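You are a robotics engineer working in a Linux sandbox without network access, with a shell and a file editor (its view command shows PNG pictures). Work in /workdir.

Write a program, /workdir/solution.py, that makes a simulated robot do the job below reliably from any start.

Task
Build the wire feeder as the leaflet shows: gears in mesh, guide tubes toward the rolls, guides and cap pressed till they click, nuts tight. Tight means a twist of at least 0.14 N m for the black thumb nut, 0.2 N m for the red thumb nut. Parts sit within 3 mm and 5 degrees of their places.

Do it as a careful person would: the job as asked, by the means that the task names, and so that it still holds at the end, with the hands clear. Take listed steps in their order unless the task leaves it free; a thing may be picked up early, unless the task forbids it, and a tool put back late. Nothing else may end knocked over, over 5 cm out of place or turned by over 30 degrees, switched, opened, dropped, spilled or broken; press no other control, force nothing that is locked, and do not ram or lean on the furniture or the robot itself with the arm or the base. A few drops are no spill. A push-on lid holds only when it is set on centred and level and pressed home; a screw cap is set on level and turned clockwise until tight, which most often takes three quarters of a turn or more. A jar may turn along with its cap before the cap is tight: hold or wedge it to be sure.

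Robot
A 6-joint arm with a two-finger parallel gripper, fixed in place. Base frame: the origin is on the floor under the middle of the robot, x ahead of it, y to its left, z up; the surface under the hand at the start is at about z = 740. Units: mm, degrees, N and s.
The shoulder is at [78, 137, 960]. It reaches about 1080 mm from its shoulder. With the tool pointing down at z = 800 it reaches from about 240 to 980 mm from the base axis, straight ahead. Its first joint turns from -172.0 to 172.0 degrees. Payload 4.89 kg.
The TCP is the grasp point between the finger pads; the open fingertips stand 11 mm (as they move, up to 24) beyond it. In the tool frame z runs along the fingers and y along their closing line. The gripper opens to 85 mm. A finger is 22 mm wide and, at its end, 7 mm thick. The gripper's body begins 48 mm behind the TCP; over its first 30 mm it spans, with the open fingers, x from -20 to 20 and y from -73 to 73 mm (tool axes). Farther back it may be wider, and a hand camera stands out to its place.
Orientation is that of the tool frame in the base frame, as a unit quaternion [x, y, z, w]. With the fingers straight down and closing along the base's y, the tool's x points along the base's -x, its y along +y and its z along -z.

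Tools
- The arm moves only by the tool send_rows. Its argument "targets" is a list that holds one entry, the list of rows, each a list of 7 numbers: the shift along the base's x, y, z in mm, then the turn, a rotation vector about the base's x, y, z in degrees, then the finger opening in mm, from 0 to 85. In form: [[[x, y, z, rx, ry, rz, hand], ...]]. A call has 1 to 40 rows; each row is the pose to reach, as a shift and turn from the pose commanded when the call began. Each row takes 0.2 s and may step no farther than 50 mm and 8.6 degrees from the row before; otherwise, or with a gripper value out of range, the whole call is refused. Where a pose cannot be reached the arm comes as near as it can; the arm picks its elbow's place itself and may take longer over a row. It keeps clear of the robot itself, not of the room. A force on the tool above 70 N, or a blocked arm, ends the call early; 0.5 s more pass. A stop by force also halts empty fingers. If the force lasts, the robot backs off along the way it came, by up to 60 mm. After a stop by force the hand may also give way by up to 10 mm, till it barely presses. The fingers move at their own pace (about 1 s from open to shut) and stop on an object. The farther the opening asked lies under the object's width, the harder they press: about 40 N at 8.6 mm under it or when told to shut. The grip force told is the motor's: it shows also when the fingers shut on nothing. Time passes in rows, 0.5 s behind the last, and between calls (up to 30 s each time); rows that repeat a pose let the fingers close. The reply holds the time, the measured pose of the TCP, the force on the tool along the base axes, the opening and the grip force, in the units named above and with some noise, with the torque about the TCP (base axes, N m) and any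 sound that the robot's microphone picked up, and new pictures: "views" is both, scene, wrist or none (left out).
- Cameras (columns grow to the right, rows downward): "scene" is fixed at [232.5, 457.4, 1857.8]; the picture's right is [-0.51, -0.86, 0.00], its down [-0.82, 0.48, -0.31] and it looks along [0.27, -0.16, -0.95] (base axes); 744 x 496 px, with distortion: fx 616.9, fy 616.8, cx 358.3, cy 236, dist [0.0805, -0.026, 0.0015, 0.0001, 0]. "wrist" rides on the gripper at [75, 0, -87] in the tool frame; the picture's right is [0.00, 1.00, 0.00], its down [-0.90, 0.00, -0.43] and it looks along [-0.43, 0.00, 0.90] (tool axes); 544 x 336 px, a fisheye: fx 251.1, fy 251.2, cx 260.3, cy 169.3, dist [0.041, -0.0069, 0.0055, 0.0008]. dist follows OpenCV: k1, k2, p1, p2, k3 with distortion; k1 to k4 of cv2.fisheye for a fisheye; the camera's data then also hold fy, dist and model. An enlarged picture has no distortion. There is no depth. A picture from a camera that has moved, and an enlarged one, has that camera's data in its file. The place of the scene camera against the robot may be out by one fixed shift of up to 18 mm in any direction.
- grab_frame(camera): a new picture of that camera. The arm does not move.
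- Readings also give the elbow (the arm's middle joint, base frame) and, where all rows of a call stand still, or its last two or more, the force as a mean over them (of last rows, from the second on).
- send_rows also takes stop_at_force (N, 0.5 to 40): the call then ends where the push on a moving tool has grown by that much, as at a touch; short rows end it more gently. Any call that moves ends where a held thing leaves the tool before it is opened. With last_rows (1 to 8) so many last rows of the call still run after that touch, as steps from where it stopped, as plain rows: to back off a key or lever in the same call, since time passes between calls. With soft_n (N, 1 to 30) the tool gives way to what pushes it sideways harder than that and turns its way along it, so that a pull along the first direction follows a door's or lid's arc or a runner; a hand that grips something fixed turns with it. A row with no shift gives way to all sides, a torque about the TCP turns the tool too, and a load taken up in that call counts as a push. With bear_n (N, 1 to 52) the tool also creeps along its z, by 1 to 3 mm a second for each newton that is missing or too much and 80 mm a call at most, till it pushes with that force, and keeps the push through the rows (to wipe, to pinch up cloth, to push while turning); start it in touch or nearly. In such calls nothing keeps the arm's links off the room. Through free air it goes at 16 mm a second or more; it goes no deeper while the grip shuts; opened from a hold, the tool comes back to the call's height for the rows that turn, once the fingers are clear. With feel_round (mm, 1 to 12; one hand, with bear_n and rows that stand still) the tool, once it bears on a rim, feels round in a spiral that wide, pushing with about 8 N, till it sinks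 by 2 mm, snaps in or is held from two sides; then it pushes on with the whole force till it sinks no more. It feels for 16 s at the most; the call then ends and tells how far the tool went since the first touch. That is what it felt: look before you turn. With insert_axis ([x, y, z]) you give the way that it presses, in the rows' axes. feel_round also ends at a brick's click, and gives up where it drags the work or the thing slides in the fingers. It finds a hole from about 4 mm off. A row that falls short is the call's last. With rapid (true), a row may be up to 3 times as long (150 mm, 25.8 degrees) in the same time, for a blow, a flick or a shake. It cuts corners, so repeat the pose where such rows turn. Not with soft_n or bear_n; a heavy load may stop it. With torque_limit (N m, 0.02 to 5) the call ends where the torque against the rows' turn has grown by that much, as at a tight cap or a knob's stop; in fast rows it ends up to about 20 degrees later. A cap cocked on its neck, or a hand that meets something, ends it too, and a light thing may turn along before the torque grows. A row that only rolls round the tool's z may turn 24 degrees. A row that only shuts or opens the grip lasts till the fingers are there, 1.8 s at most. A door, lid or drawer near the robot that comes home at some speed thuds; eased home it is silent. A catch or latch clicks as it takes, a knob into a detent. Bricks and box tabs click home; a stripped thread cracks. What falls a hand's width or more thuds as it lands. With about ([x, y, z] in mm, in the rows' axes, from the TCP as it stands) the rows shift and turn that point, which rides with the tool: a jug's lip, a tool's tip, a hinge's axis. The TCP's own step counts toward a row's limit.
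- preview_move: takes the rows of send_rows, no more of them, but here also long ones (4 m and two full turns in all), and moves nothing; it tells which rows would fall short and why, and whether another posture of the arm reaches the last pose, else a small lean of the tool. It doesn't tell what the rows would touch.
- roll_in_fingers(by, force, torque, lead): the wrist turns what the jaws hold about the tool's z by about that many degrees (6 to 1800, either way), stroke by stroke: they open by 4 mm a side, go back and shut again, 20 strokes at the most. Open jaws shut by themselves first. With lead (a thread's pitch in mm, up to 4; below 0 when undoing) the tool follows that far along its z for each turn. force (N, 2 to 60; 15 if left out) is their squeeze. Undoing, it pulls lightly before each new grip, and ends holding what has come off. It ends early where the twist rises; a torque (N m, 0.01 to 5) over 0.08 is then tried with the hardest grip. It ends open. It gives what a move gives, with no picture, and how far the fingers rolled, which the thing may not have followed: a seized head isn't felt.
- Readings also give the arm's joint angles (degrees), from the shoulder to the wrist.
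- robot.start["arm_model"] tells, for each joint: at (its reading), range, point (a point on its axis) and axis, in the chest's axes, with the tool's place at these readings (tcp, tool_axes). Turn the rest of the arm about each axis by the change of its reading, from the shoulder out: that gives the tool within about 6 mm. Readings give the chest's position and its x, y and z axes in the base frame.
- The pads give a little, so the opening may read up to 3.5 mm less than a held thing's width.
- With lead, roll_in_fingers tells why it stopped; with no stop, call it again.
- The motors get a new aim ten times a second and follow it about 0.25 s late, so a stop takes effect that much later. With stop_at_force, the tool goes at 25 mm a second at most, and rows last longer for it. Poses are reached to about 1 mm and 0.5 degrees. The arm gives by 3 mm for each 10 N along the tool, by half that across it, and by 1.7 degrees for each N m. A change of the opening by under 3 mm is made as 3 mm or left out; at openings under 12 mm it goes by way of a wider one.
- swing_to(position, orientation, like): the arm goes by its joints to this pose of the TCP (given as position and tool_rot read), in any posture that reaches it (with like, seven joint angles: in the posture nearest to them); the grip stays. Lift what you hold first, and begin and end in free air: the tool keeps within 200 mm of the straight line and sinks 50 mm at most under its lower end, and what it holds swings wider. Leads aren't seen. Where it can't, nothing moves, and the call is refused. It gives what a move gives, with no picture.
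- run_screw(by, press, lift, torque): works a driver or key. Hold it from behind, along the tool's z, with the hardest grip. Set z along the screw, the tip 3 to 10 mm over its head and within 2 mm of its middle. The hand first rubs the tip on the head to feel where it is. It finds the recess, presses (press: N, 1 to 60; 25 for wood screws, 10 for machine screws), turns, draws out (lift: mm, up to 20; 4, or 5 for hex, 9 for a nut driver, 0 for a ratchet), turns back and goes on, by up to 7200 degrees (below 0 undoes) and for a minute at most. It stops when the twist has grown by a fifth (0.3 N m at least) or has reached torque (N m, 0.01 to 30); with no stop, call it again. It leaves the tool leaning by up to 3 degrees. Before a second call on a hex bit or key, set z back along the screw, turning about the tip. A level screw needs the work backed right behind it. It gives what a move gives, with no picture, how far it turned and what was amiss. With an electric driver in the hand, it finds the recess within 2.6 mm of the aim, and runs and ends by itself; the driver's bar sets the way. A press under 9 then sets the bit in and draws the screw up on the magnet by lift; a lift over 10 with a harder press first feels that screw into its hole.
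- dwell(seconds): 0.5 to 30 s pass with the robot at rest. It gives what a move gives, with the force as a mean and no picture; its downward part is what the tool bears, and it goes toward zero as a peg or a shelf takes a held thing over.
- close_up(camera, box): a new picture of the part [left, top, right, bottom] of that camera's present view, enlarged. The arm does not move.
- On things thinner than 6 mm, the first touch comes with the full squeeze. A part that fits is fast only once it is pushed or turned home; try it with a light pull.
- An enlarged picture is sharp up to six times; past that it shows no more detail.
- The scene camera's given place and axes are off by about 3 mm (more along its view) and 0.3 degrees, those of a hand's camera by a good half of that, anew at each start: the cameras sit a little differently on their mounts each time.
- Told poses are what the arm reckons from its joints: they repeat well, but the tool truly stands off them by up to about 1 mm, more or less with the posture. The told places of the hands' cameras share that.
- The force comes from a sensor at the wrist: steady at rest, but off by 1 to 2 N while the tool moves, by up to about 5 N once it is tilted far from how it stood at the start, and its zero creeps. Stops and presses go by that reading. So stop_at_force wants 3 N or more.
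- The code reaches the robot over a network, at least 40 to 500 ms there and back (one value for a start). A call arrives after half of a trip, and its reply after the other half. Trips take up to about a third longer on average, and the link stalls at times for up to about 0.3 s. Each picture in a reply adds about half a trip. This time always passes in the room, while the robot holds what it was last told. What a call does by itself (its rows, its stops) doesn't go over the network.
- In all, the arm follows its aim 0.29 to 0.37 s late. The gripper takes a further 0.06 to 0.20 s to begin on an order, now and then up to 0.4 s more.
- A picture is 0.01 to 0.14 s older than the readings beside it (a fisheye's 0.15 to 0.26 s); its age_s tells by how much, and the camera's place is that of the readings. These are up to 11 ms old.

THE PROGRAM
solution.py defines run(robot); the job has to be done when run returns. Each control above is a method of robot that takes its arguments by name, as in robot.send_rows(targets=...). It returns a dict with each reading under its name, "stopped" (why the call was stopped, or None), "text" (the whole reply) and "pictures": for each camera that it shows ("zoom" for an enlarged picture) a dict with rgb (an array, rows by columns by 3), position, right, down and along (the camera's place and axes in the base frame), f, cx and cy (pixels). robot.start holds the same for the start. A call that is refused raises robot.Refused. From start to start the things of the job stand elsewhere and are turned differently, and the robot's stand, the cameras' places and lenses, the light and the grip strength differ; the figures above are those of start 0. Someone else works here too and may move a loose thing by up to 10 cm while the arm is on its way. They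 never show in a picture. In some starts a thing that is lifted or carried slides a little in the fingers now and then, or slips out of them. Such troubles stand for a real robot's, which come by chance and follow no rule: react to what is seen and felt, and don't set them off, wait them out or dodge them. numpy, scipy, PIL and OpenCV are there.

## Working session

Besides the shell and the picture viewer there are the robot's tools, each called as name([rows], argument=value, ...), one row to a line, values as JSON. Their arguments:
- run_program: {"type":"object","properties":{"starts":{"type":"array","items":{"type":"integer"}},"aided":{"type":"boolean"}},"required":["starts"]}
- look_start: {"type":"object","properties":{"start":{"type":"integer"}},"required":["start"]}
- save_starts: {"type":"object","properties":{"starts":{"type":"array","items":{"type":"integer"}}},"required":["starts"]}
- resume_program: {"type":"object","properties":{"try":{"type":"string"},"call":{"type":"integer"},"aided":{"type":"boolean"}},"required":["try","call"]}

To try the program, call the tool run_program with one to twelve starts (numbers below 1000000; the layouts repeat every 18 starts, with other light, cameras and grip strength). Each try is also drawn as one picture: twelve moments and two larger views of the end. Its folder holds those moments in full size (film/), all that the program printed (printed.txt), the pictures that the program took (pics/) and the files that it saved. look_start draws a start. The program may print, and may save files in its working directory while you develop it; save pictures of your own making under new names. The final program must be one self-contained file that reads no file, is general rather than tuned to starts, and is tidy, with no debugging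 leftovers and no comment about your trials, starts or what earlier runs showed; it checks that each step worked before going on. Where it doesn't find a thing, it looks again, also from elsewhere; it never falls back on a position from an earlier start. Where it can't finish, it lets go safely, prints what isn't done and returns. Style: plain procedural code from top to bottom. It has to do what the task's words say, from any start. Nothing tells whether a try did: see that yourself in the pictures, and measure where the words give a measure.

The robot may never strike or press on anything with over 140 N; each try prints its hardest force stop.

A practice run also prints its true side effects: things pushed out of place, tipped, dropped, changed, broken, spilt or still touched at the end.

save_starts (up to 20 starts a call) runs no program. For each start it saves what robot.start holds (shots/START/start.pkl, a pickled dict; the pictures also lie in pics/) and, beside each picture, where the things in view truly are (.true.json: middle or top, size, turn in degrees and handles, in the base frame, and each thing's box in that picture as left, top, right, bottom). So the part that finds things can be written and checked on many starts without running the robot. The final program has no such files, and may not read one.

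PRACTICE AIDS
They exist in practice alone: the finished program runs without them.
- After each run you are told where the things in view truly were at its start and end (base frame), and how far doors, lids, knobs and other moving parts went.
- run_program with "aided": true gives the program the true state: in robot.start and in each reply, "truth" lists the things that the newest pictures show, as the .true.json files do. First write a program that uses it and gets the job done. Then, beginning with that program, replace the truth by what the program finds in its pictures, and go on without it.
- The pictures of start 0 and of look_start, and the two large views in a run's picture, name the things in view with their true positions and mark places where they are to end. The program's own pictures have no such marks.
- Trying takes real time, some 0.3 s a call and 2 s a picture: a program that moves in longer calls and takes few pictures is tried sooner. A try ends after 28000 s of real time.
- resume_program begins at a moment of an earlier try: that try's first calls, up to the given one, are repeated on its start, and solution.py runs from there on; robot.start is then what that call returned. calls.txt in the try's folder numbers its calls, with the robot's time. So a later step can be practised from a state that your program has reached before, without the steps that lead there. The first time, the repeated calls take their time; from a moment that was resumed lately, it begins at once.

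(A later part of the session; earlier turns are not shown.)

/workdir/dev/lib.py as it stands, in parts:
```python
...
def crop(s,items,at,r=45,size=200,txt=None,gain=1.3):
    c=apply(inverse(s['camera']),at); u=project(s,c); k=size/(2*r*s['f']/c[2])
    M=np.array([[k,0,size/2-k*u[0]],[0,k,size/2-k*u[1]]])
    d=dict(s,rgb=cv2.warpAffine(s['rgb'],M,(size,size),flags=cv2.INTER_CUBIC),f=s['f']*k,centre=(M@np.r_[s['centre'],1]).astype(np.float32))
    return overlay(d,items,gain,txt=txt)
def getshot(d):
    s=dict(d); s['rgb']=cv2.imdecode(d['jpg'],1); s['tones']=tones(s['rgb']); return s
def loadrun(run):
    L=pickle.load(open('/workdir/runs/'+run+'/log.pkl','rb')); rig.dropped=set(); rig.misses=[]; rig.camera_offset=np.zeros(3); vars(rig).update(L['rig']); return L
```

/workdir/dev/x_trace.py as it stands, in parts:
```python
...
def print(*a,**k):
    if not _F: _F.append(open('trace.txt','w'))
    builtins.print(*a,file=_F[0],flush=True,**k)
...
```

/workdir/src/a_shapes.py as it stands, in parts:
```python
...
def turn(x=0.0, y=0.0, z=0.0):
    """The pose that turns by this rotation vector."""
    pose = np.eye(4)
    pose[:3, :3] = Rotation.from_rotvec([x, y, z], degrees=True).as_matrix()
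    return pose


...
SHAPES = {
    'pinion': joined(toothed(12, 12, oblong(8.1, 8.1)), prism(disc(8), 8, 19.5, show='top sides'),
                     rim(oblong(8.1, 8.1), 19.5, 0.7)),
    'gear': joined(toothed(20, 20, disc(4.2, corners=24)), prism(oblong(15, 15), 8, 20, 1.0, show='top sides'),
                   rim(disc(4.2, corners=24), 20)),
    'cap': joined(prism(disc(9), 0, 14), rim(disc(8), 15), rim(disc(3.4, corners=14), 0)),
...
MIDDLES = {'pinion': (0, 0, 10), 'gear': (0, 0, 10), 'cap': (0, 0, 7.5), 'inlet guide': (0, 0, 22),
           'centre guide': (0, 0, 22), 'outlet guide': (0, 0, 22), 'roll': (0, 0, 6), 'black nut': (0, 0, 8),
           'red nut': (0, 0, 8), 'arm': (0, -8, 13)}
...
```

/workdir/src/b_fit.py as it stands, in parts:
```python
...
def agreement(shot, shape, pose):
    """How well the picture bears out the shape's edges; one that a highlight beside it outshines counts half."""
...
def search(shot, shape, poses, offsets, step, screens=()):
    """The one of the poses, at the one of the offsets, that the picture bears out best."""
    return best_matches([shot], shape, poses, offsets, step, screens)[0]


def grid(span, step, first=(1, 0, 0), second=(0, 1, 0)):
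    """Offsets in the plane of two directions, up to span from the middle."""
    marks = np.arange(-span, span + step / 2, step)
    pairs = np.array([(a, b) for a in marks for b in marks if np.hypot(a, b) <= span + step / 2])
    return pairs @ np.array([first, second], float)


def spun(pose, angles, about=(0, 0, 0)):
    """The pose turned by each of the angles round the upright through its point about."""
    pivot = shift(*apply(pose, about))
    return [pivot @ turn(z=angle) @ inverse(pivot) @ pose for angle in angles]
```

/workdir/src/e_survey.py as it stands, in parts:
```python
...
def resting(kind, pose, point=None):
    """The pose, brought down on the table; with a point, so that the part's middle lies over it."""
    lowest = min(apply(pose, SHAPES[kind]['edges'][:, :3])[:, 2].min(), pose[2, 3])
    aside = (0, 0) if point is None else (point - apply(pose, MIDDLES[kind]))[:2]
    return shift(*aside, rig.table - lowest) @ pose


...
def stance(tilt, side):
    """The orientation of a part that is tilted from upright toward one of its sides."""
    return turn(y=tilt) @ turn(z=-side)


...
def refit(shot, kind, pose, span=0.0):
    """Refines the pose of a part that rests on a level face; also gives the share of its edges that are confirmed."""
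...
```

```bash
cd /workdir && cat src/e_survey.py
```

```text
# ---------------------------------------------------------------- finding the loose parts

DARK = ['pinion', 'black nut', 'roll']


def sighting(kind, pose, share, close=True):
    """A part as it was seen: the share of its edges that were confirmed, and whether that was from close by.

    Its lead is the evidence for this pose against the ones that look much the same.
    """
    return SimpleNamespace(kind=kind, pose=pose, share=share, close=close, lead=0.15)


def middle_of(part):
    return apply(part.pose, MIDDLES[part.kind])


def resting(kind, pose, point=None):
    """The pose, brought down on the table; with a point, so that the part's middle lies over it."""
    lowest = min(apply(pose, SHAPES[kind]['edges'][:, :3])[:, 2].min(), pose[2, 3])
    aside = (0, 0) if point is None else (point - apply(pose, MIDDLES[kind]))[:2]
    return shift(*aside, rig.table - lowest) @ pose


def on_table(part):
    return part.pose[2, 3] < resting(part.kind, part.pose)[2, 3] + 5


def is_tilted(pose):
    return np.abs(pose[2, :3]).max() < 0.99


def stance(tilt, side):
    """The orientation of a part that is tilted from upright toward one of its sides."""
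    return turn(y=tilt) @ turn(z=-side)


def attitudes(kind):
    """The ways in which a part may lie, the usual ones first: the orientations to try, and the match they need."""
    period = PERIODS[kind] or 1
    upright = [turn(z=yaw) for yaw in np.arange(0, period, 4.5)]
    lying = [turn(z=yaw) @ turn(x=side) for yaw in range(0, 360, 6) for side in (90, -90)]
    ways = [(lying, 0), (upright, 0)] if 'guide' in kind else [(upright, 0)]
    if kind in rig.dropped:
        for tilt, sides in list(STANCES[kind].items())[1:]:
            yaws = np.arange(0, period if tilt == 180 else 360, 6)
            least = 0.6 if kind == 'cap' else 0.72
            ways += [([turn(z=yaw) @ stance(tilt, side) for yaw in yaws], least) for side in sides if side < period]
    return ways


def refit(shot, kind, pose, span=0.0):
    """Refines the pose of a part that rests on a level face; also gives the share of its edges that are confirmed."""
    spins = PERIODS[kind] or abs(pose[2, 2]) < 0.99
    if span:
        poses = spun(pose, (0, -2.5, 2.5, -5, 5) if spins else (0,), MIDDLES[kind])
        pose = search(shot, SHAPES[kind], poses, grid(span, 0.7), 0.7)
    return fit([shot], SHAPES[kind], pose, [2, 2, 0, 0, 0, 4 if spins else 0], FINE[1:], about=MIDDLES[kind])


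def best_twin(shot, kind, pose, lead=0.0):
    """The pose, which has that lead, or one that looks much the same and overtakes it; and by how much."""
    details, twins = TWINS.get(kind, ([], [np.eye(4)]))
    poses = [refit(shot, kind, resting(kind, pose @ twin))[0] for twin in twins]
    scores = [sum(agreement(shot, detail, pose) for detail in details) for pose in poses]
    scores[0] += lead
    return poses[np.argmax(scores)], max(scores) - scores[0]


def has_hue(shot, kind, pose):
    """Whether the picture has the colour of that kind of part where the pose puts it."""
    def hue(colours):
        red, green, blue = np.log(colours.reshape(-1, 3) + 8.0).T
        return np.median([red - green, blue - green], 1)

    points = 0.8 * SHAPES[kind]['edges'][:, :3] + 0.2 * np.array(MIDDLES[kind])
    own = hue(sample(shot['rgb'], project(shot, apply(inverse(shot['camera']) @ pose, points))[None]))
    usual = HUES.get(kind, (0.03, -0.03))
    return length(own - hue(shot['rgb'][::4, ::4]) - usual) < 0.2 + 0.35 * length(usual)


def recognise(shot, kind, point):
    """The part of that kind that best explains the picture round the point."""
    best = None
    for orientations, least in attitudes(kind):
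        poses = [resting(kind, orientation, point) for orientation in orientations]
        pose = search(shot, SHAPES[kind], poses, grid(13.5, 1.5), 1.5)
        pose, share = refit(shot, kind, pose, 2.8)
        if kind in TWINS and share > 0.4 and not is_tilted(pose):
            pose, share = refit(shot, kind, best_twin(shot, kind, pose)[0])
        share *= 1 if has_hue(shot, kind, pose) else 0.4
        if best is None or share > max(best.share + 0.08, least):
            best = sighting(kind, pose, share, close=shot['radius'] < 120)
        if best.share > 0.9:
            break
    return best


def table_in_view(shot, points, margin):
    """Which of the points lie over the table and in plain view, by that margin in mm."""
    x, y, _ = apply(inverse(rig.bench), points).T
    local = apply(inverse(shot['camera']), points)
    screens = shot['screens'] + moved(BODY, rig.plate)['solids'] + moved(LEAFLET, rig.leaflet)['solids']
    seen = (np.abs(x) < 600) & (y > -312) & (y < 440)
    seen &= inside(shot, project(shot, local), 2 + margin * shot['f'] / local[:, 2:].clip(50))
    eye = shot['camera'][:3, 3]
    behind = eye + (points - eye) * (rig.table + 1 - eye[2]) / (points[:, 2:] - eye[2])
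    seen[seen] = unhidden(behind[seen], eye, screens, margin + 3)
    return seen


def apart(a, b):
    return length((a - b)[:2])


def stands_clear(point, parts, distance=24):
    """Whether the point is neither near the middle of one of the parts nor in its body."""
    bodies = [one for part in parts for one in part_blocks(part.kind, part.pose)]
    outside = clearance(np.r_[point, 4][None], bodies) > 0
    return outside and all(apart(point, middle_of(part)) > distance for part in parts)


def table_top(shot):
    """The picture as seen from above, at the height of the loose parts: colours, what is table, and the points."""
    image, _, points = plan_view(shot, shift(*shot['target'][:2], rig.table + 12), *[1.4 * shot['radius']] * 2)
    return image, table_in_view(shot, points.reshape(-1, 3), 0).reshape(image.shape[:2]), points


def patches(image, seen, points):
    """Each patch on the table that has the tint of a part: the kinds that it may be, and its middle."""
    image = np.where(seen[..., None], image, np.median(image[seen], 0))
    ground = cv2.medianBlur(image.astype(np.uint8), 111)
    red, green, blue = np.log((cv2.GaussianBlur(image, (0, 0), 1) + 8) / (ground + 8.0)).transpose(2, 0, 1)
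    tint = np.dstack([green, red - green, blue - green])
    found = []
    for kinds, *ranges in TINTS:
        low, high = np.transpose(ranges)
        mask = (seen & (tint > low).all(2) & (tint < high).all(2)).astype(np.uint8)
        mask = cv2.morphologyEx(mask, cv2.MORPH_OPEN, np.ones((3, 3)))
        mask = cv2.morphologyEx(mask, cv2.MORPH_CLOSE, np.ones((7, 7)))
        found += [(kinds, points[blob].mean(0)) for blob in blobs(mask, 50 if kinds == ['roll'] else 130, 6000)]
    return found


def outlines(image, seen, points):
    """The middle of each thing on the table that has sharp edges, which a shadow has not."""
    level = np.log(image + 8)
    detail = np.abs(cv2.GaussianBlur(level, (0, 0), 1.2) - cv2.GaussianBlur(level, (0, 0), 3)).max(2)
    mask = (detail > 0.035) * cv2.erode(seen.astype(np.uint8), np.ones((11, 11)))
    return [points[blob].mean(0) for blob in blobs(cv2.morphologyEx(mask, cv2.MORPH_CLOSE, np.ones((9, 9))), 200, 6000)]


def parts_in(shot, known, expected):
    """The parts on the table, apart from the known ones. From afar, a thing that matches no shape well counts too."""
    top = table_top(shot)
    if top[1].sum() < 1000:
        return []
    needed = [seat.kind for seat in rig.steps]
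    found, tried = [], []
    places = [(DARK if part.kind in DARK else [part.kind], middle_of(part)) for part in expected]
    for kinds, point in places + patches(*top):
        for kind in [kind for kind in kinds if kind in needed]:
            if stands_clear(point, known + [other for other in found if other.share > 0.8]):
                if all(kind != other or apart(point, place) > 4 for other, place in tried):
                    found.append(recognise(shot, kind, point))
                    tried.append((kind, point))
    best = []
    for part in sorted(found, key=lambda part: -part.share - 0.2 * (part.kind == 'arm')):
        if part.share > 0.55 and stands_clear(middle_of(part), known + best):
            best.append(part)
    missing = [] if any(part.kind == needed[0] for part in rig.loose + best) else needed[:1]
    for point in outlines(*top):
        if stands_clear(point, known + best, 32) and table_in_view(shot, point[None], 10)[0]:
            kinds = [kind for kind in DARK if kind in needed] + missing or needed[-1:]
            part = max((recognise(shot, kind, point) for kind in dict.fromkeys(kinds)), key=lambda part: part.share)
            if (part.share > 0.55 or not part.close) and stands_clear(middle_of(part), known + best):
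                best.append(part)
    return best


def notice(shot):
    """Brings the list of loose parts up to date with a picture."""
    def well_seen(part):
        point = middle_of(part)
        return apart(point, shot['target']) < 1.4 * shot['radius'] - 25 and table_in_view(shot, point[None], 18)[0]

    expected = [part for part in rig.loose if well_seen(part)]
    known = [part for part in expected if part.close and refit(shot, part.kind, part.pose, 2.8)[1] > 0.6]
    rig.loose = known + [part for part in rig.loose if not well_seen(part)]
    for part in parts_in(shot, known, expected):
        others = [other for other in rig.loose if stands_clear(middle_of(other), [part])]
        if well_seen(part) or len(others) == len(rig.loose):
            rig.loose = others + [part]


def survey(wanted=None):
    """Looks over the whole table, from other sides each time; for a wanted kind, till one of it is known."""
    rig.surveys += 1
    areas = ((0, -170), (-380, -170), (-380, 150), (0, 150), (380, 150), (380, -170))
    walls = ((-112, 0), (0, -90), (112, -10), (0, 90)) if wanted else ()
    views = [(apply(rig.bench, [x, y, -50]), 400, 230) for x, y in areas]
    views += [(apply(rig.plate, [x, y, -50]), 280, 125) for x, y in walls]
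    for target, distance, radius in views:
        shot = view(target, distance, radius, skip=(rig.surveys - 1) % 3 * 2)
        if shot is not None:
            notice(shot)
        if any(part.kind == wanted and part.share > 0.55 for part in rig.loose):
            return


def screens():
    """The solids that may hide a part on the feeder: the plate, the parts fitted to it and the part in the hand."""
    shapes = [moved(SHAPES[part.kind], part.pose) for part in rig.fitted]
    if rig.held is not None:
        shapes.append(moved(SHAPES[rig.held.kind], rig.tool @ rig.held.grip))
    return joined(moved(prism(oblong(200, 155), -PLATE_HEIGHT, -1.5, show=''), rig.plate), *shapes)['solids']


def all_orientations(kind):
    """Orientations of a part, about 15 degrees apart."""
    return [turn(z=yaw) @ stance(tilt, side) for tilt in range(0, 181, 15) for side in range(0, PERIODS[kind] or 1, 15)
            for yaw in np.linspace(0, 360, int(24 * np.sin(np.radians(tilt))) + 1, endpoint=False)]


def views_round(point):
    """Three pictures of the point, from sides that lie far apart."""
    poses, shots = list(viewpoints(point, 200, 22))[:24], []
    while poses and len(shots) < 3:
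        eyes = [shot['camera'] for shot in shots]
        poses.sort(key=lambda pose: -min((length((pose @ rig.mount - eye)[:3, 3]) for eye in eyes), default=0))
        if travel(poses.pop(0)):
            shots.append(snapshot(point, 55))
    return shots


def any_pose(shots, kind, point):
    """The part of that kind that best explains the pictures round the point, however it leans; or None."""
    shape, things, hidden_by = SHAPES[kind], obstacles(), screens()
    floor = shift(z=PLATE_HEIGHT * (point[2] > rig.plate[2, 3]))
    lying = [floor @ resting(kind, orientation, point) for way, _ in attitudes(kind) for orientation in way]
    leaning = [floor @ resting(kind, orientation, point) for orientation in all_orientations(kind)]
    raised = np.vstack([grid(12, 3) + [0, 0, height] for height in range(0, 31, 3)])
    guesses = best_matches(shots, shape, lying, grid(13.5, 1.5), 1.5)[:10]
    guesses += best_matches(shots, shape, leaning, raised, 3)[:60]
    found = []
    for guess in guesses:
        pose, share = fit(shots, shape, guess, [3, 3, 3, 8, 8, 8], COARSE + FINE, hidden_by, about=MIDDLES[kind])
        if clearance(carried(pose, part_balls(kind)), things) > -5 and has_hue(shots[0], kind, pose):
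            found.append(sighting(kind, pose, share))
    return max(found, key=lambda part: part.share, default=None)


def study(kind, point):
    """Lists a fallen part of that kind, if one lies round the point."""
    rig.opening = 85.0
    shots = views_round(point)
    part = any_pose(shots, kind, point) if len(shots) > 1 else None
    if part is not None and part.share > 0.55:
        rig.loose.append(part)


def follow_plate(shot):
    """Measures the plate afresh, since the feeder may have been shifted; tells whether it was found."""
    pose, share = fit([shot], PLATE, rig.plate, [1, 1, 0, 0, 0, 0.5], (3, 2) + FINE, screens())
    for span, step in ((20, 1), (110, 3)):
        if share < 0.8:
            guess = search(shot, PLATE, spun(rig.plate, step * np.arange(-8, 9)), grid(span, step), step)
            other = fit([shot], PLATE, guess, [3, 3, 0, 0, 0, 2], (3, 2) + FINE, screens())
            pose, share = other if other[1] > share else (pose, share)
    if share > 0.5:
        for part in rig.fitted:
            part.pose = pose @ inverse(rig.plate) @ part.pose
        rig.plate = pose
    return share > 0.5


def watch_feeder():
    """Takes the picture against which a part that falls on the feeder will stand out."""
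    rig.opening = 85.0
    rig.watched = view(rig.plate[:3, 3], 280, 135)
    if rig.watched is not None:
        follow_plate(rig.watched)


def search_feeder(kind):
    """Looks for a fallen part where the feeder differs most from its last picture."""
    rig.opening = 85.0
    if rig.watched is None or not travel(rig.watched['read']):
        return
    shots = rig.watched, snapshot(rig.watched['target'], rig.watched['radius'])
    (old, seen, points), (new, _, _) = (plan_view(shot, rig.plate @ shift(z=15), 104, 82) for shot in shots)
    change = np.log(cv2.GaussianBlur(new + 8, (0, 0), 1) / cv2.GaussianBlur(old + 8, (0, 0), 1))
    change = seen * np.abs(change - np.median(change, (0, 1))).max(2).clip(0, 0.5)
    spots = blobs(cv2.morphologyEx((change > 0.15).astype(np.uint8), cv2.MORPH_CLOSE, np.ones((5, 5))), 100, 9000)
    if spots:
        spot = max(spots, key=lambda spot: change[spot].sum())
        study(kind, np.average(points[spot], 0, change[spot] ** 2))


def inspect(part, skip=0):
    """Looks closely at where the part was last seen, and lists afresh what lies there."""
    point, wanted = middle_of(part), rig.steps[0].kind
    shot = view(point, 210, 80, skip=skip) if on_table(part) else None
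    if shot is not None:
        notice(shot)
    rig.loose = [other for other in rig.loose if other is not part]
    if not on_table(part):
        search_feeder(part.kind)
    elif wanted in rig.dropped and shot is not None and all(other.kind != wanted for other in rig.loose):
        top = table_top(shot)
        spots = outlines(*top) + [spot for kinds, spot in patches(*top) if wanted in kinds]
        spots = [spot for spot in spots if apart(spot, point) < 30 and stands_clear(spot, rig.loose)]
        if spots:
            study(wanted, spots[0])


def look_round(point):
    """Looks over the table round the point."""
    for skip in (0, 3):
        shot = view([point[0], point[1], rig.table + 10], 330, 170, skip=skip)
        if shot is not None:
            notice(shot)


def locate(kind):
    """A loose part of that kind that a close look has shown, or None."""
    last_survey = rig.surveys + 3
    for attempt in range(24):
        listed = [part for part in rig.loose if part.kind == kind and part.share > 0.55]
        doubtful = [part for part in rig.loose if not part.close and (part.share < 0.7 or {kind, part.kind} <= {*DARK})]
        if listed:
            part = min(listed, key=lambda part: (on_table(part), part.share < 0.7, not part.close,
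                                                 apart(middle_of(part), rig.tool[:3, 3])))
            if part.close:
                return part
            inspect(part, skip=attempt % 3)
            if stands_clear(middle_of(part), [other for other in rig.loose if other.close]):
                look_round(middle_of(part))
        elif doubtful:
            inspect(min(doubtful, key=lambda part: part.share), skip=attempt % 3)
        elif rig.surveys < last_survey:
            survey(kind)
    return None
```

```bash
cd /workdir && cat src/f_grip.py
```

```text
# ---------------------------------------------------------------- taking hold

def pinches(point, angles, width, attitude=np.eye(4), leans=(0,)):
    """Holds whose fingertips end round a point of a part: the tool's pose in the part's frame, and the width."""
    holds = []
    for angle in angles:
        for lean in leans:
            aside = 6.5 * np.clip(lean / 30, -1, 1)
            rise = (11 - abs(aside)) * abs(np.sin(np.radians(lean)))
            tips = shift(*point) @ attitude @ shift(z=rise) @ turn(z=angle) @ turn(y=lean) @ shift(x=-aside)
            holds.append(SimpleNamespace(tool=tips @ DOWN @ shift(z=-fingertip(width)), width=width,
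                                         risk=0.15 * abs(lean)))
    return holds


ALL_ROUND = range(0, 360, 15)
CROSSWISE = (90, 270)
LEANS = (0, 15, -15, 30, -30, 45, -45, 54, -54)
STEEP = 0.57  # the cosine of the most that the hand may lean


def fitting_holds(kind, leans=(0,), all_round=ALL_ROUND):
    """The holds with which a part can be put in its seat."""
    if 'guide' in kind:
        return pinches((0, 0, 30), CROSSWISE, 12, leans=leans)
    point, angles, width = {'pinion': ((0, 0, 10), all_round, 16), 'gear': ((0, 0, 10), range(0, 360, 90), 15),
                            'cap': ((0, 0, 3), all_round, 18), 'roll': ((0, 0, 2), all_round, 37),
                            'arm': ((0, 2, 6), CROSSWISE, 30)}.get(kind, ((0, 0, 8), all_round, 26))
    return pinches(point, angles, width, leans=leans)


def clasps(point, angles, width, half_breadth, half_height, attitude=np.eye(4)):
    """Holds from all round the closing line on two opposite faces of a part, deep ones and shallow ones."""
    holds = []
    for lean in range(0, 360, 15):
        corner = half_breadth * abs(np.sin(np.radians(lean))) + half_height * abs(np.cos(np.radians(lean)))
        for overlap in (14, 10, 7, 5):
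            tool = turn(y=lean) @ shift(z=corner - overlap) @ DOWN @ shift(z=-fingertip(width))
            holds += [SimpleNamespace(tool=shift(*point) @ attitude @ turn(z=angle) @ tool, width=width,
                                      risk=6 + 30 / overlap) for angle in angles]
    return holds


@cache
def carrying_holds(kind):
    """All holds with which a part can be lifted."""
    holds, ends = fitting_holds(kind, LEANS, range(0, 360, 5)), turn(x=90)
    if 'guide' in kind:
        for side in (-1, 1):
            holds += pinches((0, side, 31), CROSSWISE, 12, turn(x=-45 * side))
            holds += pinches((0, -7 * side, 8), CROSSWISE, 12, turn(x=-90 * side), LEANS)
            holds += pinches((0, -7 * side, 22), (0, 180), 44, turn(x=-90 * side), LEANS)
        for height in (9, 35):
            holds += clasps((0, 0, height), CROSSWISE, 12, 9, 9) + clasps((0, 0, height), (0, 180), 18, 6, 9)
        holds += clasps((0, 0, 22), (0, 180), 44, 6, 9, ends) + clasps((0, 0, 22), (0, 180), 18, 6, 9)
    elif kind == 'arm':
        holds += pinches((0, -8.3, 6), (0, 180), 75.5, leans=LEANS)
        holds += clasps((0, 0, 11), CROSSWISE, 30, 11, 11) + clasps((0, 14, 11), (0, 180), 21.5, 11, 11, ends)
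    elif kind == 'gear':
        holds += pinches((0, 0, 1.5), ALL_ROUND, 44, leans=LEANS) + clasps((0, 0, 4), range(0, 360, 18), 44, 0, 4)
        holds += clasps((0, 0, 14), range(0, 360, 90), 15, 7, 6)
    elif kind == 'pinion':
        holds += clasps((0, 0, 4), ALL_ROUND, 28, 0, 4) + clasps((0, 0, 14), ALL_ROUND, 16, 0, 5.5)
    else:
        height, width = 2 * MIDDLES[kind][2], holds[0].width
        holds += clasps((0, 0, height - 6), ALL_ROUND, width, 0, 6)
        holds += clasps(MIDDLES[kind], (0, 180), height, 7, 7, ends)
        holds += pinches((0, 0, height - 2.5), ALL_ROUND, width, turn(x=180), (0, 45, -45))
        for yaw in ALL_ROUND if kind == 'cap' else ():
            holds += pinches((0, 0, 6.3), (0, 180), width, turn(z=yaw) @ turn(y=135))
    body = part_blocks(kind, np.eye(4))
    return [hold for hold in holds if clearance(carried(hold.tool, hand_balls(wide(hold))), body) > 0.3]


@cache
def ways_upright(kind):
    """Each stance of a part with the holds that it admits and the number of moves that it is from upright."""
    holds = carrying_holds(kind)
    tools = np.array([hold.tool for hold in holds])
    hands = np.array([carried(hold.tool, hand_balls(wide(hold))) for hold in holds])
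    settling = {tilt: range(0, 360, 15) for tilt in SETTLING_TILTS.get(kind, ())}
    stances = []
    for tilt, side in [(tilt, side) for tilt, sides in {**STANCES[kind], **settling}.items() for side in sides]:
        up = stance(tilt, side)[2, :3]
        floor = (SHAPES[kind]['edges'][:, :3] @ up).min()
        admits = (tools[:, :3, 2] @ up < -STEEP) & ((hands[..., :3] @ up - hands[..., 3]).min(1) > floor)
        admits &= np.abs(tools[:, :3, 1] @ up) < 0.2
        moves = 0 if tilt == 0 else tilt / 90 if tilt in settling else 9
        stances.append(SimpleNamespace(attitude=stance(tilt, side), admits=admits, moves=moves))
    for _ in range(3):
        for one in stances:
            one.moves = min([one.moves] + [other.moves + 1 for other in stances if (one.admits & other.admits).any()])
    return sorted(stances, key=lambda one: one.moves)


def wide(hold):
    """The opening with which the fingers come to a hold and leave it."""
    return min(hold.width + 9, 85)


def backed(tool, distance):
    return tool @ shift(z=-distance)


def room_for(hold, pose, things):
    """How much room the hand has as it comes to this hold on a part, or leaves it; below zero where it cannot."""
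    tool = pose @ hold.tool
    if tool[2, 2] > -STEEP or not (reachable(tool) and reachable(backed(tool, 40))):
        return -10.0
    if any(length(difference(tool, miss) / [6, 6, 6, 20, 20, 20]) < 1 for miss in rig.misses):
        return -10.0
    least = np.inf
    for distance in (0, 12, 25, 40):
        least = min(least, room(backed(tool, distance), hand_balls(wide(hold)), things))
        if least < -1:
            break
    return least


def plan_fitting(kind, pose, seat, things):
    """The hold, and the pose on the plate, that leave most room for a part that lies at the pose; or None."""
    best, best_score = None, -np.inf
    for hold in fitting_holds(kind):
        here = room_for(hold, pose, things)
        if here < 1.5 or pose[2, 2] < 0.99:
            continue
        roll = posture(pose @ hold.tool)[1]
        for goal in [seat.pose @ turn(z=angle) for angle in range(0, 360, seat.period)]:
            goal_roll = posture(rig.plate @ goal @ hold.tool)[1]
            score = min(here, 10) - 0.01 * abs(roll) - 0.02 * abs(goal_roll - roll) - 0.02 * abs(goal_roll)
            if score + 6 > best_score:
                there = room_for(hold, rig.plate @ goal, things)
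                if there > 0.3 and score + min(there, 6) > best_score:
                    best, best_score = (hold, goal), score + min(there, 6)
    return best


def free_spots(near, things):
    """Clear places on the table within easy reach, the nearest first."""
    spots = [apply(rig.bench, [x, y, -PLATE_HEIGHT]) for x in range(-520, 521, 20) for y in range(-260, 121, 20)]
    spots = [spot for spot in spots if 450 < apart(spot, rig.shoulder) < 800]
    rooms = [min(clearance(np.array([[*spot, 0]]), things), 80) for spot in spots]
    order = np.argsort([apart(spot, near) - 8 * free for spot, free in zip(spots, rooms)])
    return [spots[k] for k in order]


def plan_parking(part, hold, target, seat, spots, things):
    """A pose on the table, in the target stance, where this hold can leave the part and the next can take it."""
    holds = carrying_holds(part.kind)
    onward = [target.admits & other.admits for other in ways_upright(part.kind) if other.moves < target.moves]
    onward = sorted([holds[k] for k in np.flatnonzero(np.any(onward, 0))], key=lambda hold: hold.risk)[:12]
    roll = posture(part.pose @ hold.tool)[1]
    for spot in spots:
        poses = [resting(part.kind, turn(z=yaw) @ target.attitude, spot) for yaw in range(0, 360, 20)]
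        poses.sort(key=lambda pose: abs(posture(pose @ hold.tool)[1] - roll) - 0.5 * posture(pose @ hold.tool)[0])
        for pose in [pose for pose in poses if room_for(hold, pose, things) > 1.9]:
            if any(room_for(other, pose, things) > 1.9 for other in onward):
                return pose
            if target.moves == 0 and plan_fitting(part.kind, pose, seat, things):
                return pose
    return None


def plan_moving(part, seat, margin):
    """A hold with that much room, and a pose on the table as near to upright as one move brings the part; or None."""
    things = obstacles(without=part)
    spots = free_spots(middle_of(part), things)[:30:6]
    rooms = np.array([room_for(hold, part.pose, things) for hold in carrying_holds(part.kind)])
    costs = [hold.risk + 5 * (part.pose @ hold.tool)[2, 2] + 10 * abs((part.pose @ hold.tool)[2, 1])
             for hold in carrying_holds(part.kind)] - rooms.clip(0, 6)
    for moves in sorted({target.moves for target in ways_upright(part.kind)}):
        options = [(costs[k], k, target) for target in ways_upright(part.kind) if target.moves == moves
                   for k in np.flatnonzero(target.admits & (rooms > margin))]
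        for _, k, target in sorted(options, key=lambda option: option[0])[:8]:
            hold = carrying_holds(part.kind)[k]
            pose = plan_parking(part, hold, target, seat, spots, things)
            if pose is not None:
                return hold, pose
    return None


def holding():
    """Whether the fingers still stand on what they took."""
    return rig.held is not None and -4.5 < rig.gap - rig.held.hold.width < 3


def lift(distance):
    return glide(drawn_in(rig.aim, rig.aim[2, 3] + distance), step=15, stop_at_force=25)


def pick(part, hold):
    """Takes the part up after a last look at it; tells whether it is in the hand."""
    rig.opening = wide(hold)
    part.close = False
    if not travel(backed(part.pose @ hold.tool, 40)):
        rig.misses.append(part.pose @ hold.tool)
        return False
    shot = snapshot(middle_of(part), 45)
    pose, share = refit(shot, part.kind, part.pose, 4.2)
    if share < 0.55:
        return False
    if on_table(part) and not is_tilted(pose):
        twin, lead = best_twin(shot, part.kind, pose, part.lead)
        if length(difference(twin, pose)[3:]) > 10:
            part.pose, part.close, part.lead = twin, True, lead + 0.15
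            return False
    tool = pose @ hold.tool
    if follow(between(rig.aim, tool, 5) + [tool], stop_at_force=6)['stopped']:
        short = length((rig.tool - tool)[:3, 3])
        glide(backed(tool, 40 if short > 2 else short + 1))
        if short > 2:
            rig.misses.append(tool)
            return False
    rig.held = SimpleNamespace(kind=part.kind, hold=hold, grip=inverse(rig.tool) @ pose)
    set_opening(0)
    if not holding() or (lift(32)['stopped'] and holding()):
        rig.misses.append(tool)
        let_go()
        return False
    rig.loose = [other for other in rig.loose if other is not part]
    return holding()


def measure_grip():
    """Finds how the part now lies in the fingers, where it may have slid; tells whether the picture confirms it."""
    held = rig.held
    shape, middle = SHAPES[held.kind], MIDDLES[held.kind]
    shot = snapshot(apply(rig.tool @ held.grip, middle), 42)
    axes, expected = shot['tool'], shot['tool'] @ held.grip
    pivot = shift(*apply(axes, [0, 0, fingertip(rig.gap) - 4]))
    tilted = [pivot @ turn(*angle * axes[:3, 1]) @ inverse(pivot) @ expected for angle in range(-30, 31, 3)]
    best, best_score = None, 0.45
    for poses, most_slide, tilt, doubt in (([expected], 1, 0, 0), ([expected], 9, 0, 0.08), (tilted, 9, 4, 0.3)):
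        slides = [(0, y, z) for y in np.arange(-1.4, 1.5, 0.7) for z in np.arange(-0.7, most_slide, 0.7)]
        pose = search(shot, shape, poses, slides @ axes[:3, :3].T, 0.7)
        spread = [0.05 + tilt / 8, 1, 2, tilt / 4, tilt, 2 if PERIODS[held.kind] else 0]
        pose, share = fit([shot], shape, pose, spread, FINE[2:], axes=axes, about=middle)
        if share - doubt > best_score:
            best, best_score = pose, share - doubt
    if best is not None:
        held.grip = inverse(axes) @ best
    return best is not None


def let_go(distance=40):
    """Opens the fingers a little and draws them back."""
    set_opening(wide(rig.held.hold))
    rig.held = None
    glide(drawn_in(backed(rig.aim, distance), 0), step=15)


def lower(goal, force=5.0, step=2.5):
    """Goes toward the goal till something touches."""
    return follow(between(rig.aim, goal, step), stop_at_force=force)


def set_down(pose):
    """Puts the held part down on the table in this pose, and lets go only once it stands there."""
    held = rig.held
    if not travel(shift(z=32) @ pose @ inverse(held.grip)) or not holding():
        return False
    measure_grip()
    tool = pose @ inverse(held.grip)
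    if not lower(shift(z=7) @ tool, step=5)['stopped']:
        lower(shift(z=-7) @ tool, 4.0, 1.5)
    if not holding():
        return False
    if rig.tool[2, 3] > tool[2, 3] + 6:
        lift(32)
        return False
    let_go()
    rig.loose.append(sighting(held.kind, pose, 1.0, close=not is_tilted(pose)))
    return True


def put_aside():
    """Puts the held part down at a free place, upright if the hold allows it."""
    held, things = rig.held, obstacles()
    stances = [one.attitude for one in ways_upright(held.kind)]
    for spot in free_spots(rig.tool[:3, 3], things)[:60:15]:
        poses = (resting(held.kind, turn(z=yaw) @ attitude, spot) for attitude in stances for yaw in range(0, 360, 30))
        pose = next((pose for pose in poses if room_for(held.hold, pose, things) > 1.5), None)
        if not holding() or pose is not None and set_down(pose):
            return
```

```bash
cd /workdir && cat src/g_seat.py; cat dev/build.py; cat dev/t41.py
```

```text
# ---------------------------------------------------------------- putting parts in their seats

MESH_YAW = 8.04
THREAD_START = 27.3
THREADS = {'black nut': (1.0, 0.14), 'red nut': (1.25, 0.2)}  # pitch, and the twist that counts as tight


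def seat_for(kind, at, height, yaw=0.0, period=15, entry=POST_HEIGHT):
    """A seat: its pose on the plate, its symmetry, and the height at which the part's foot meets it."""
    return SimpleNamespace(kind=kind, pose=shift(*at, height) @ turn(z=yaw), period=period, entry=entry)


def leaflet_steps():
    """The seats, in the order of the leaflet."""
    return [seat_for('pinion', DRIVE, 1.5, period=90),
            seat_for('gear', SHAFTS[0], 1.5, MESH_YAW, 18), seat_for('gear', SHAFTS[1], 1.5, -MESH_YAW, 18),
            seat_for('cap', DRIVE, 21),
            seat_for('inlet guide', SOCKETS[0], -8, 0, 360, 0), seat_for('centre guide', SOCKETS[1], -8, 0, 180, 0),
            seat_for('outlet guide', SOCKETS[2], -8, 180, 360, 0),
            *[seat_for('roll', at, 9.5, period=90) for at in SHAFTS],
            *[seat_for('black nut', at, 22.3) for at in SHAFTS],
            *[seat_for('arm', at, 0, period=360) for at in STUDS],
            *[seat_for('red nut', at, 21.5) for at in STUDS]]


def check_seat(shot, kind, goal):
    """The part as the picture shows it at or over this pose on the plate, and by how much it stands too high."""
    pose = rig.plate @ goal
    pose = search(shot, SHAPES[kind], [pose], np.outer(np.arange(-2.1, 12, 0.7), [0, 0, 1]), 0.7, screens())
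    spread = [0.1, 0.1, 3, 0, 0, 3 if PERIODS[kind] else 0]
    pose, share = fit([shot], SHAPES[kind], pose, spread, FINE, screens(), rig.plate)
    part = sighting(kind, pose, share)
    part.high = (inverse(rig.plate @ goal) @ pose)[2, 3]
    return part


def confirm_seat(kind, goal):
    """Looks, if need be from other sides too, whether the part sits in its seat, and lists it as fitted or loose."""
    middle = apply(rig.plate @ goal, MIDDLES[kind])
    seen = [check_seat(snapshot(middle, 50), kind, goal)]
    for skip in (2, 5):
        shot = None if seen[-1].share > 0.6 and seen[-1].high < 2.6 else view(middle, 150, 50, ahead=25, skip=skip)
        if shot is not None:
            seen.append(check_seat(shot, kind, goal))
    part = max(seen, key=lambda part: part.share + 0.15 * (part.high < 2.6))
    if part.share < 0.45:
        rig.dropped.add(kind)
        search_feeder(kind)
    else:
        (rig.fitted if part.high < 2.6 else rig.loose).append(part)
    return part.share >= 0.45 and part.high < 2.6


def height_held():
    """How high the foot of the held part stands over the plate."""
    return (inverse(rig.plate) @ rig.tool @ rig.held.grip)[2, 3]


def turned(tool, angle, axis):
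    """The tool pose, turned round the upright through the origin of axis."""
    pivot = shift(*axis[:3, 3])
    return pivot @ turn(z=angle) @ inverse(pivot) @ tool


def ease_in(seat, goal, depth):
    """Lowers the held part till its foot is within depth of the goal; feels for the way where it catches."""
    lower(shift(z=-2) @ rig.plate @ goal @ inverse(rig.held.grip))
    for reach in (0, 3, 0, 4.5):
        if not holding() or height_held() < goal[2, 3] + depth:
            break
        if reach:
            send([rig.aim] * 5, bear_n=10, feel_round=reach)
        else:
            swing = 6 if seat.kind in ('pinion', 'gear', 'roll') else 2
            send([turned(rig.aim, swing * np.sin(k * np.pi / 6), rig.plate @ goal) for k in range(13)], bear_n=7)
    return holding() and height_held() < goal[2, 3] + depth


def click_in(seat, goal):
    """Presses the held part home; tells whether it clicked, or is at least seen to stand deep in its seat."""
    clicks = rig.clicks
    if not ease_in(seat, goal, 4):
        return False
    for force in (26, 34):
        send([rig.aim] * 14, bear_n=force)
        if rig.clicks > clicks:
            return True
    send([rig.aim] * 5, bear_n=5)
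    return holding() and measure_grip() and height_held() < goal[2, 3] + 3


def press_from_above(seat):
    """Pushes a part home with the tips of the shut fingers."""
    top = apply(rig.plate @ seat.pose, [0, 0, 2 * MIDDLES[seat.kind][2]])
    tool = rig.aim.copy()
    tool[:3, 3] = top + [0, 0, fingertip(0)]
    set_opening(0)
    glide(shift(z=14) @ tool)
    lower(shift(z=-2) @ tool)
    send([rig.aim] * 16, bear_n=38)
    glide(shift(z=50) @ tool, step=15)


def stroke_range(tool_at):
    """The widest range of yaws through which the open fingers can turn round a nut."""
    balls, things = hand_balls(32), obstacles()
    yaws = posture(tool_at(0))[1] - np.arange(-160, 161, 4)
    clear = np.array([[room(tool_at(yaw), balls, things) > 0.5 for yaw in yaws]])
    runs = blobs(clear, 1, len(yaws)) or [~clear]
    return yaws[max(runs, key=np.sum)[0]][[0, -1]]


def tighten(seat):
    """Screws the held nut down clockwise, stroke by stroke, till it keeps withstanding more than its tight twist."""
    pitch, tight = THREADS[seat.kind]
    axis = rig.plate @ shift(*seat.pose[:2, 3])
    off_middle, height, snug, proofs = rig.held.grip[1, 3], THREAD_START, False, 0

    def tool_at(yaw, sunk=0.0):
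        foot = max(height - sunk * pitch / 360, seat.pose[2, 3])
        return axis @ shift(z=foot + 11.5) @ turn(z=yaw) @ DOWN @ shift(0, -off_middle, -fingertip(26))

    start = rig.aim.copy()
    first = [shift(z=-1 - angle * pitch / 360) @ turned(start, -angle, axis) for angle in range(0, 91, 10)]
    send(first, torque_limit=0.1)
    height -= pitch / 4
    for _ in range(60):
        begin, end = stroke_range(lambda yaw: tool_at(yaw, 320))
        now = begin + posture(tool_at(begin))[1] - posture(rig.tool)[1]
        back = [rig.aim] + [tool_at(yaw) for yaw in np.linspace(now, begin, int(abs(begin - now) / 22) + 2)]
        send(back + [tool_at(begin)] * 2, [32] * (len(back) + 1) + [0])
        if not holding():
            return False
        near_home = height < seat.pose[2, 3] + 1.5
        sweep, step = (min(begin - end, 40), 2) if snug else (begin - end, 8.4 if near_home else 20)
        angles = np.linspace(0, sweep, int(np.ceil(sweep / step)) + 1)
        roll = posture(rig.tool)[1]
        reply = send([tool_at(begin - angle, angle) for angle in angles], torque_limit=1.9 * tight if snug else 0.08)
        height -= (posture(rig.tool)[1] - roll) * pitch / 360
        twist = np.inf if reply['stopped'] else reply['moment'][2]
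        if snug and twist > 1.1 * tight:
            proofs += 2 if twist > 1.4 * tight else 1
        snug = twist > 0.06
        if proofs >= 4:
            return True
    return False


def install(seat, goal):
    """Carries the held part to its seat, puts it in and checks it; tells whether it sits there."""
    held = rig.held
    rise = seat.entry - seat.pose[2, 3]
    if seat.kind in THREADS:
        begin, _ = stroke_range(lambda yaw: rig.plate @ shift(*seat.pose[:2, 3], THREAD_START - 1) @ turn(z=yaw) @ DOWN
                                @ shift(z=-8 - fingertip(26)))
        goal = seat.pose @ turn(z=begin - heading((held.hold.tool @ inverse(DOWN))[:3, 0]))
    if not (travel(shift(z=rise + 14) @ rig.plate @ goal @ inverse(held.grip)) and holding()):
        return False
    if not (follow_plate(snapshot(rig.plate[:3, 3], 125)) and measure_grip()):
        return False
    glide(shift(z=rise + 4) @ rig.plate @ goal @ inverse(held.grip))
    clicks, pressed = rig.clicks, seat.kind == 'cap' or 'guide' in seat.kind
    if seat.kind in THREADS:
        lower(shift(z=rise - 3) @ rig.plate @ goal @ inverse(held.grip), 4.0, 1.5)
        done = holding() and tighten(seat)
    else:
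        done = click_in(seat, goal) if pressed else ease_in(seat, goal, 2.5)
    if not done:
        glide(shift(z=rise + 14) @ rig.aim, step=5, stop_at_force=15)
        return False
    let_go()
    if pressed and rig.clicks == clicks:
        part = check_seat(snapshot(apply(rig.plate @ goal, MIDDLES[seat.kind]), 50), seat.kind, goal)
        if part.share > 0.6 and part.high < 4:
            press_from_above(seat)
    return confirm_seat(seat.kind, goal)


def look_for_dropped():
    """Looks for the part that has left the fingers."""
    kind, point = rig.held.kind, apply(rig.tool @ rig.held.grip, MIDDLES[rig.held.kind])
    print(f'The {kind} slipped out of the fingers.')
    rig.held = None
    rig.dropped.add(kind)
    lift(50)
    look_round(point)
    search_feeder(kind)


def assemble(seat):
    """Fetches a part and puts it in the seat; tells whether that worked."""
    if seat.kind == 'roll':
        gear = min(rig.fitted, key=lambda part: apart(part.pose[:3, 3], (rig.plate @ seat.pose)[:3, 3]))
        seat.pose = shift(*seat.pose[:3, 3]) @ turn(z=heading((inverse(rig.plate) @ gear.pose)[:3, 0]))
    watch_feeder()
    for _ in range(24):
        part = locate(seat.kind)
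        if part is None:
            return False
        fitting = on_table(part) and plan_fitting(part.kind, part.pose, seat, obstacles(without=part))
        moving = None if fitting else plan_moving(part, seat, 1.5) or plan_moving(part, seat, -1.0)
        if fitting and pick(part, fitting[0]):
            for _ in range(2):
                if holding() and install(seat, fitting[1]):
                    return True
        elif moving and pick(part, moving[0]):
            set_down(moving[1])
        elif not (fitting or moving):
            part.close, rig.misses = False, []
        if holding():
            put_aside()
        if holding():
            return False
        if rig.held is not None:
            look_for_dropped()
    return False


def retreat():
    """Sets down what may still be in the fingers, and raises the open hand clear of everything."""
    if holding():
        lower(shift(z=rig.table - rig.aim[2, 3]) @ rig.aim, step=5)
        let_go()
    rig.opening = 85.0
    travel(drawn_in(rig.aim, rig.table + 300))


def run(robot):
    wake(robot)
    rig.steps = leaflet_steps()
    try:
        if find_feeder() and find_leaflet() and calibrate():
            survey()
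            while rig.steps and assemble(rig.steps[0]):
                rig.steps.pop(0)
        else:
            print('The feeder and its leaflet could not be made out.')
    except robot.Refused as refusal:
        print(f'A move was refused: {refusal}')
    retreat()
    print('Not fitted: ' + ', '.join(seat.kind for seat in rig.steps) if rig.steps else 'The wire feeder is built.')
import glob,sys
src=''.join(open(f).read() for f in sorted(glob.glob('/workdir/src/[a-y]_*.py')))
for f in sys.argv[1:]: src+='\n\n'+open(f).read()
open('/workdir/solution.py','w').write(src)
compile(src,'solution.py','exec')
from lib import *
L=loadrun('044_start115'); st=pickle.loads(L['states'][sorted(L['states'])[-1]]); vars(rig).update(st)
ims=[]
for d in L['log']:
    if d['call'] in (155,161,167,173):
        s=getshot(d); pt=np.array([646,385,749.])
        poses=[resting('cap',turn(z=y)@stance(90,0),pt) for y in range(0,360,6)]
        p=search(s,SHAPES['cap'],poses,grid(6,1.5),1.5); p,sh=refit(s,'cap',p,2.8)
        print(round(sh,2))
```

```bash
cd /workdir && cat dev/lib.py | head -80; cat dev/x_r1.py; cat dev/resume.py
```

```text
import sys,glob,pickle,json,os,time
import numpy as np
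np.set_printoptions(suppress=True,linewidth=200,precision=2)
exec(''.join(open(f).read() for f in sorted(glob.glob('/workdir/src/[a-y]_*.py'))))
from geo import tile,save
def mkshot(c):
    T=np.eye(4); T[:3,:3]=np.array([c['right'],c['down'],c['along']]).T; T[:3,3]=c['position']
    return dict(camera=T,f=c['f'],centre=np.array([c['cx'],c['cy']],np.float32),rgb=c['rgb'],tones=tones(c['rgb']),screens=[])
def overlay(shot,items,gain=1,up=1,txt=None,screens=()):
    im=(255*(shot['rgb']/255.)**(1/gain)).astype(np.uint8)
    if up!=1: im=cv2.resize(im,None,fx=up,fy=up,interpolation=cv2.INTER_AREA if up<1 else cv2.INTER_CUBIC)
    for shape,pose in items:
        for u in edges_in_view(shot,shape,pose,screens)[1]:
            cv2.circle(im,tuple(int(round(((v+.5)*up-.5)*8)) for v in u),6,(255,0,255),-1,cv2.LINE_AA,3)
    if txt: cv2.putText(im,txt,(3,14),0,.45,(0,255,0),1,cv2.LINE_AA)
    return im
NAMES={'black pinion':'pinion','cream gear':'gear','steel feed roll':'roll','green pressure arm':'arm','black thumb nut':'black nut','red thumb nut':'red nut','white inlet guide':'inlet guide','blue centre guide':'centre guide','brass outlet guide':'outlet guide','yellow shaft cap':'cap'}
def truepose(t):
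    k=NAMES[t['name']]; T=shift(*t['centre'][:2],740)@turn(z=t['yaw'])
    if k=='arm': T=T@shift(0,8,0)
    if 'guide' in k:
        T=T@shift(0,22,9)@turn(x=90)
        if k=='inlet guide': T=T@shift(-11,0,0)
        if k=='outlet guide': T=T@turn(z=180)@shift(-11,0,0)
    return k,T
def truth(s):
    T={}
    for f in glob.glob(f'/workdir/shots/{s%18}/pics/*.true.json'):
        for t in json.load(open(f))['things']:
            if t['name'] in NAMES: T[(t['name'],tuple(t['centre']))]=truepose(t)
    return list(T.values())
def load(run):
    L=pickle.load(open(run+'/log.pkl','rb'))
    for s in L['leaf']+L['survey']:
        s['tones']=tones(s['rgb']); s['camera']=s['told']@L['err']
    rig.plate=L['plate']; rig.table=rig.plate[2,3]-59; rig.loose=[]; rig.fitted=[]; rig.held=None; rig.leaflet=None
    return L
SURV=['runs/009_start9','runs/009_start3','runs/010_start19','runs/010_start25','runs/010_start30','runs/010_start33']
def crop(s,items,at,r=45,size=200,txt=None,gain=1.3):
    c=apply(inverse(s['camera']),at); u=project(s,c); k=size/(2*r*s['f']/c[2])
    M=np.array([[k,0,size/2-k*u[0]],[0,k,size/2-k*u[1]]])
    d=dict(s,rgb=cv2.warpAffine(s['rgb'],M,(size,size),flags=cv2.INTER_CUBIC),f=s['f']*k,centre=(M@np.r_[s['centre'],1]).astype(np.float32))
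    return overlay(d,items,gain,txt=txt)
def getshot(d):
    s=dict(d); s['rgb']=cv2.imdecode(d['jpg'],1); s['tones']=tones(s['rgb']); return s
def loadrun(run):
    L=pickle.load(open('/workdir/runs/'+run+'/log.pkl','rb')); rig.dropped=set(); rig.misses=[]; rig.camera_offset=np.zeros(3); vars(rig).update(L['rig']); return L
def run(robot):
    restore(robot,BLOB,CALL)
    try:
        rig.steps=leaflet_steps()[len(rig.fitted):]
        for _ in range(COUNT):
            if not (rig.steps and assemble(rig.steps[0])): break
            rig.steps.pop(0)
        keep()
    finally: dump(); builtins.print(len(rig.fitted),list(STATES))
import sys,pickle,base64,subprocess
run,call,body=sys.argv[1],int(sys.argv[2]),sys.argv[3]
S=pickle.load(open('runs/%s/log.pkl'%run,'rb'))['states']
open('dev/x_state.py','w').write('BLOB=%r\nCALL=%d\nCOUNT=%d\n'%(base64.b64encode(S[call]),call,int(sys.argv[4]) if len(sys.argv)>4 else 99))
subprocess.run(['python3','dev/build.py','dev/x_trace.py','dev/x_state.py',body])
```

```bash
cd /workdir && cat > dev/t42.py <<'E'
from lib import *
L=loadrun('044_start115'); st=pickle.loads(L['states'][sorted(L['states'])[-1]]); vars(rig).update(st)
print(sorted(L['states']))
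ims=[]
for d in L['log']:
    if d['call'] in (155,161,167,173):
        s=getshot(d); pt=np.array([646,385,749.])
        poses=[resting('cap',turn(z=y)@stance(90,0),pt) for y in range(0,360,6)]
        p=search(s,SHAPES['cap'],poses,grid(6,1.5),1.5); p,sh=refit(s,'cap',p,2.8)
        ims+=[crop(s,[],pt,r=20,size=300,txt='%d'%d['call']),crop(s,[(SHAPES['cap'],p)],pt,r=20,size=300,txt='%.2f'%sh)]
cv2.imwrite('pics/v.png',cv2.cvtColor(np.vstack([np.hstack(ims[:4]),np.hstack(ims[4:])]),cv2.COLOR_RGB2BGR))
E
python3 dev/t42.py
```

```text
[33, 50, 63, 78, 95, 112, 129, 153]
```

View /workdir/pics/v.png

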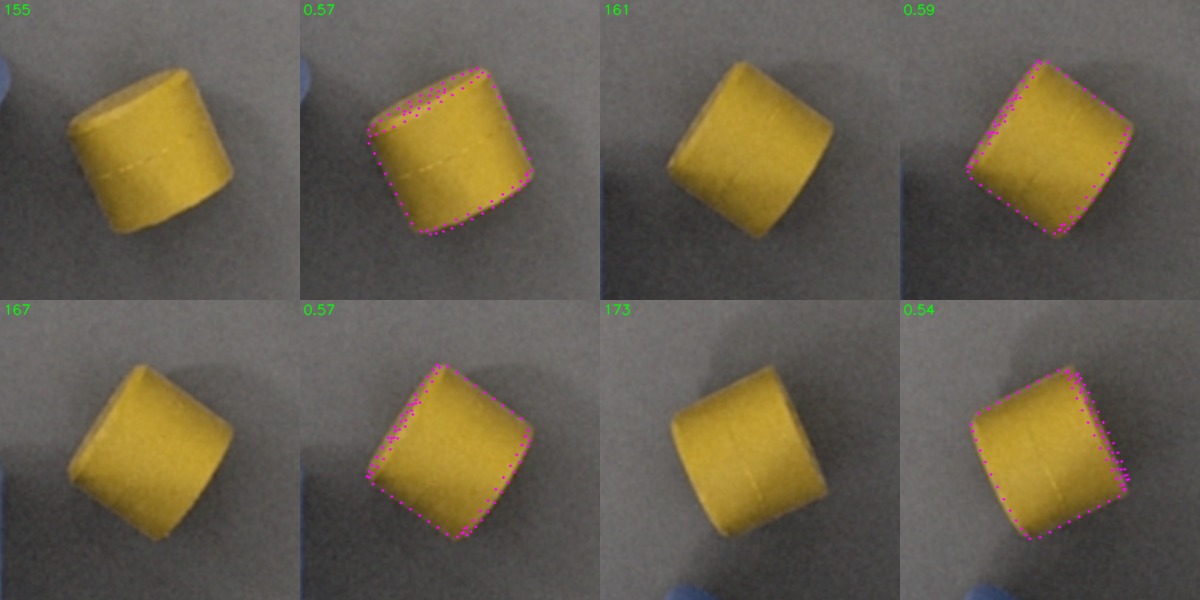

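```bash
cd /workdir && cat > dev/t43.py <<'E'
from lib import *
L=loadrun('044_start115'); st=pickle.loads(L['states'][sorted(L['states'])[-1]]); vars(rig).update(st)
ims=[]
for d in L['log']:
    if d['call'] in (155,161,167,173):
        s=getshot(d); pt=np.array([646,385,749.])
        poses=[resting('cap',turn(z=y)@stance(90,0),pt) for y in range(0,360,6)]
        p=search(s,SHAPES['cap'],poses,grid(6,1.5),1.5); p,sh=refit(s,'cap',p,2.8)
        q,sq=refit(s,'cap',spun(p,[180],MIDDLES['cap'])[0],2.8)
        print(round(sh,2),round(sq,2), round(agreement(s,SHAPES['cap'],p),2), round(agreement(s,SHAPES['cap'],q),2))
        ims+=[crop(s,[(SHAPES['cap'],p)],pt,r=20,size=300,txt='%.2f'%sh),crop(s,[(SHAPES['cap'],q)],pt,r=20,size=300,txt='%.2f'%sq)]
cv2.imwrite('pics/v.png',cv2.cvtColor(np.vstack([np.hstack(ims[:4]),np.hstack(ims[4:])]),cv2.COLOR_RGB2BGR))
E
python3 dev/t43.py
```

```text
0.57 0.85 0.78 0.92
0.59 0.72 0.79 0.84
0.57 0.74 0.79 0.87
0.54 0.71 0.77 0.86
```

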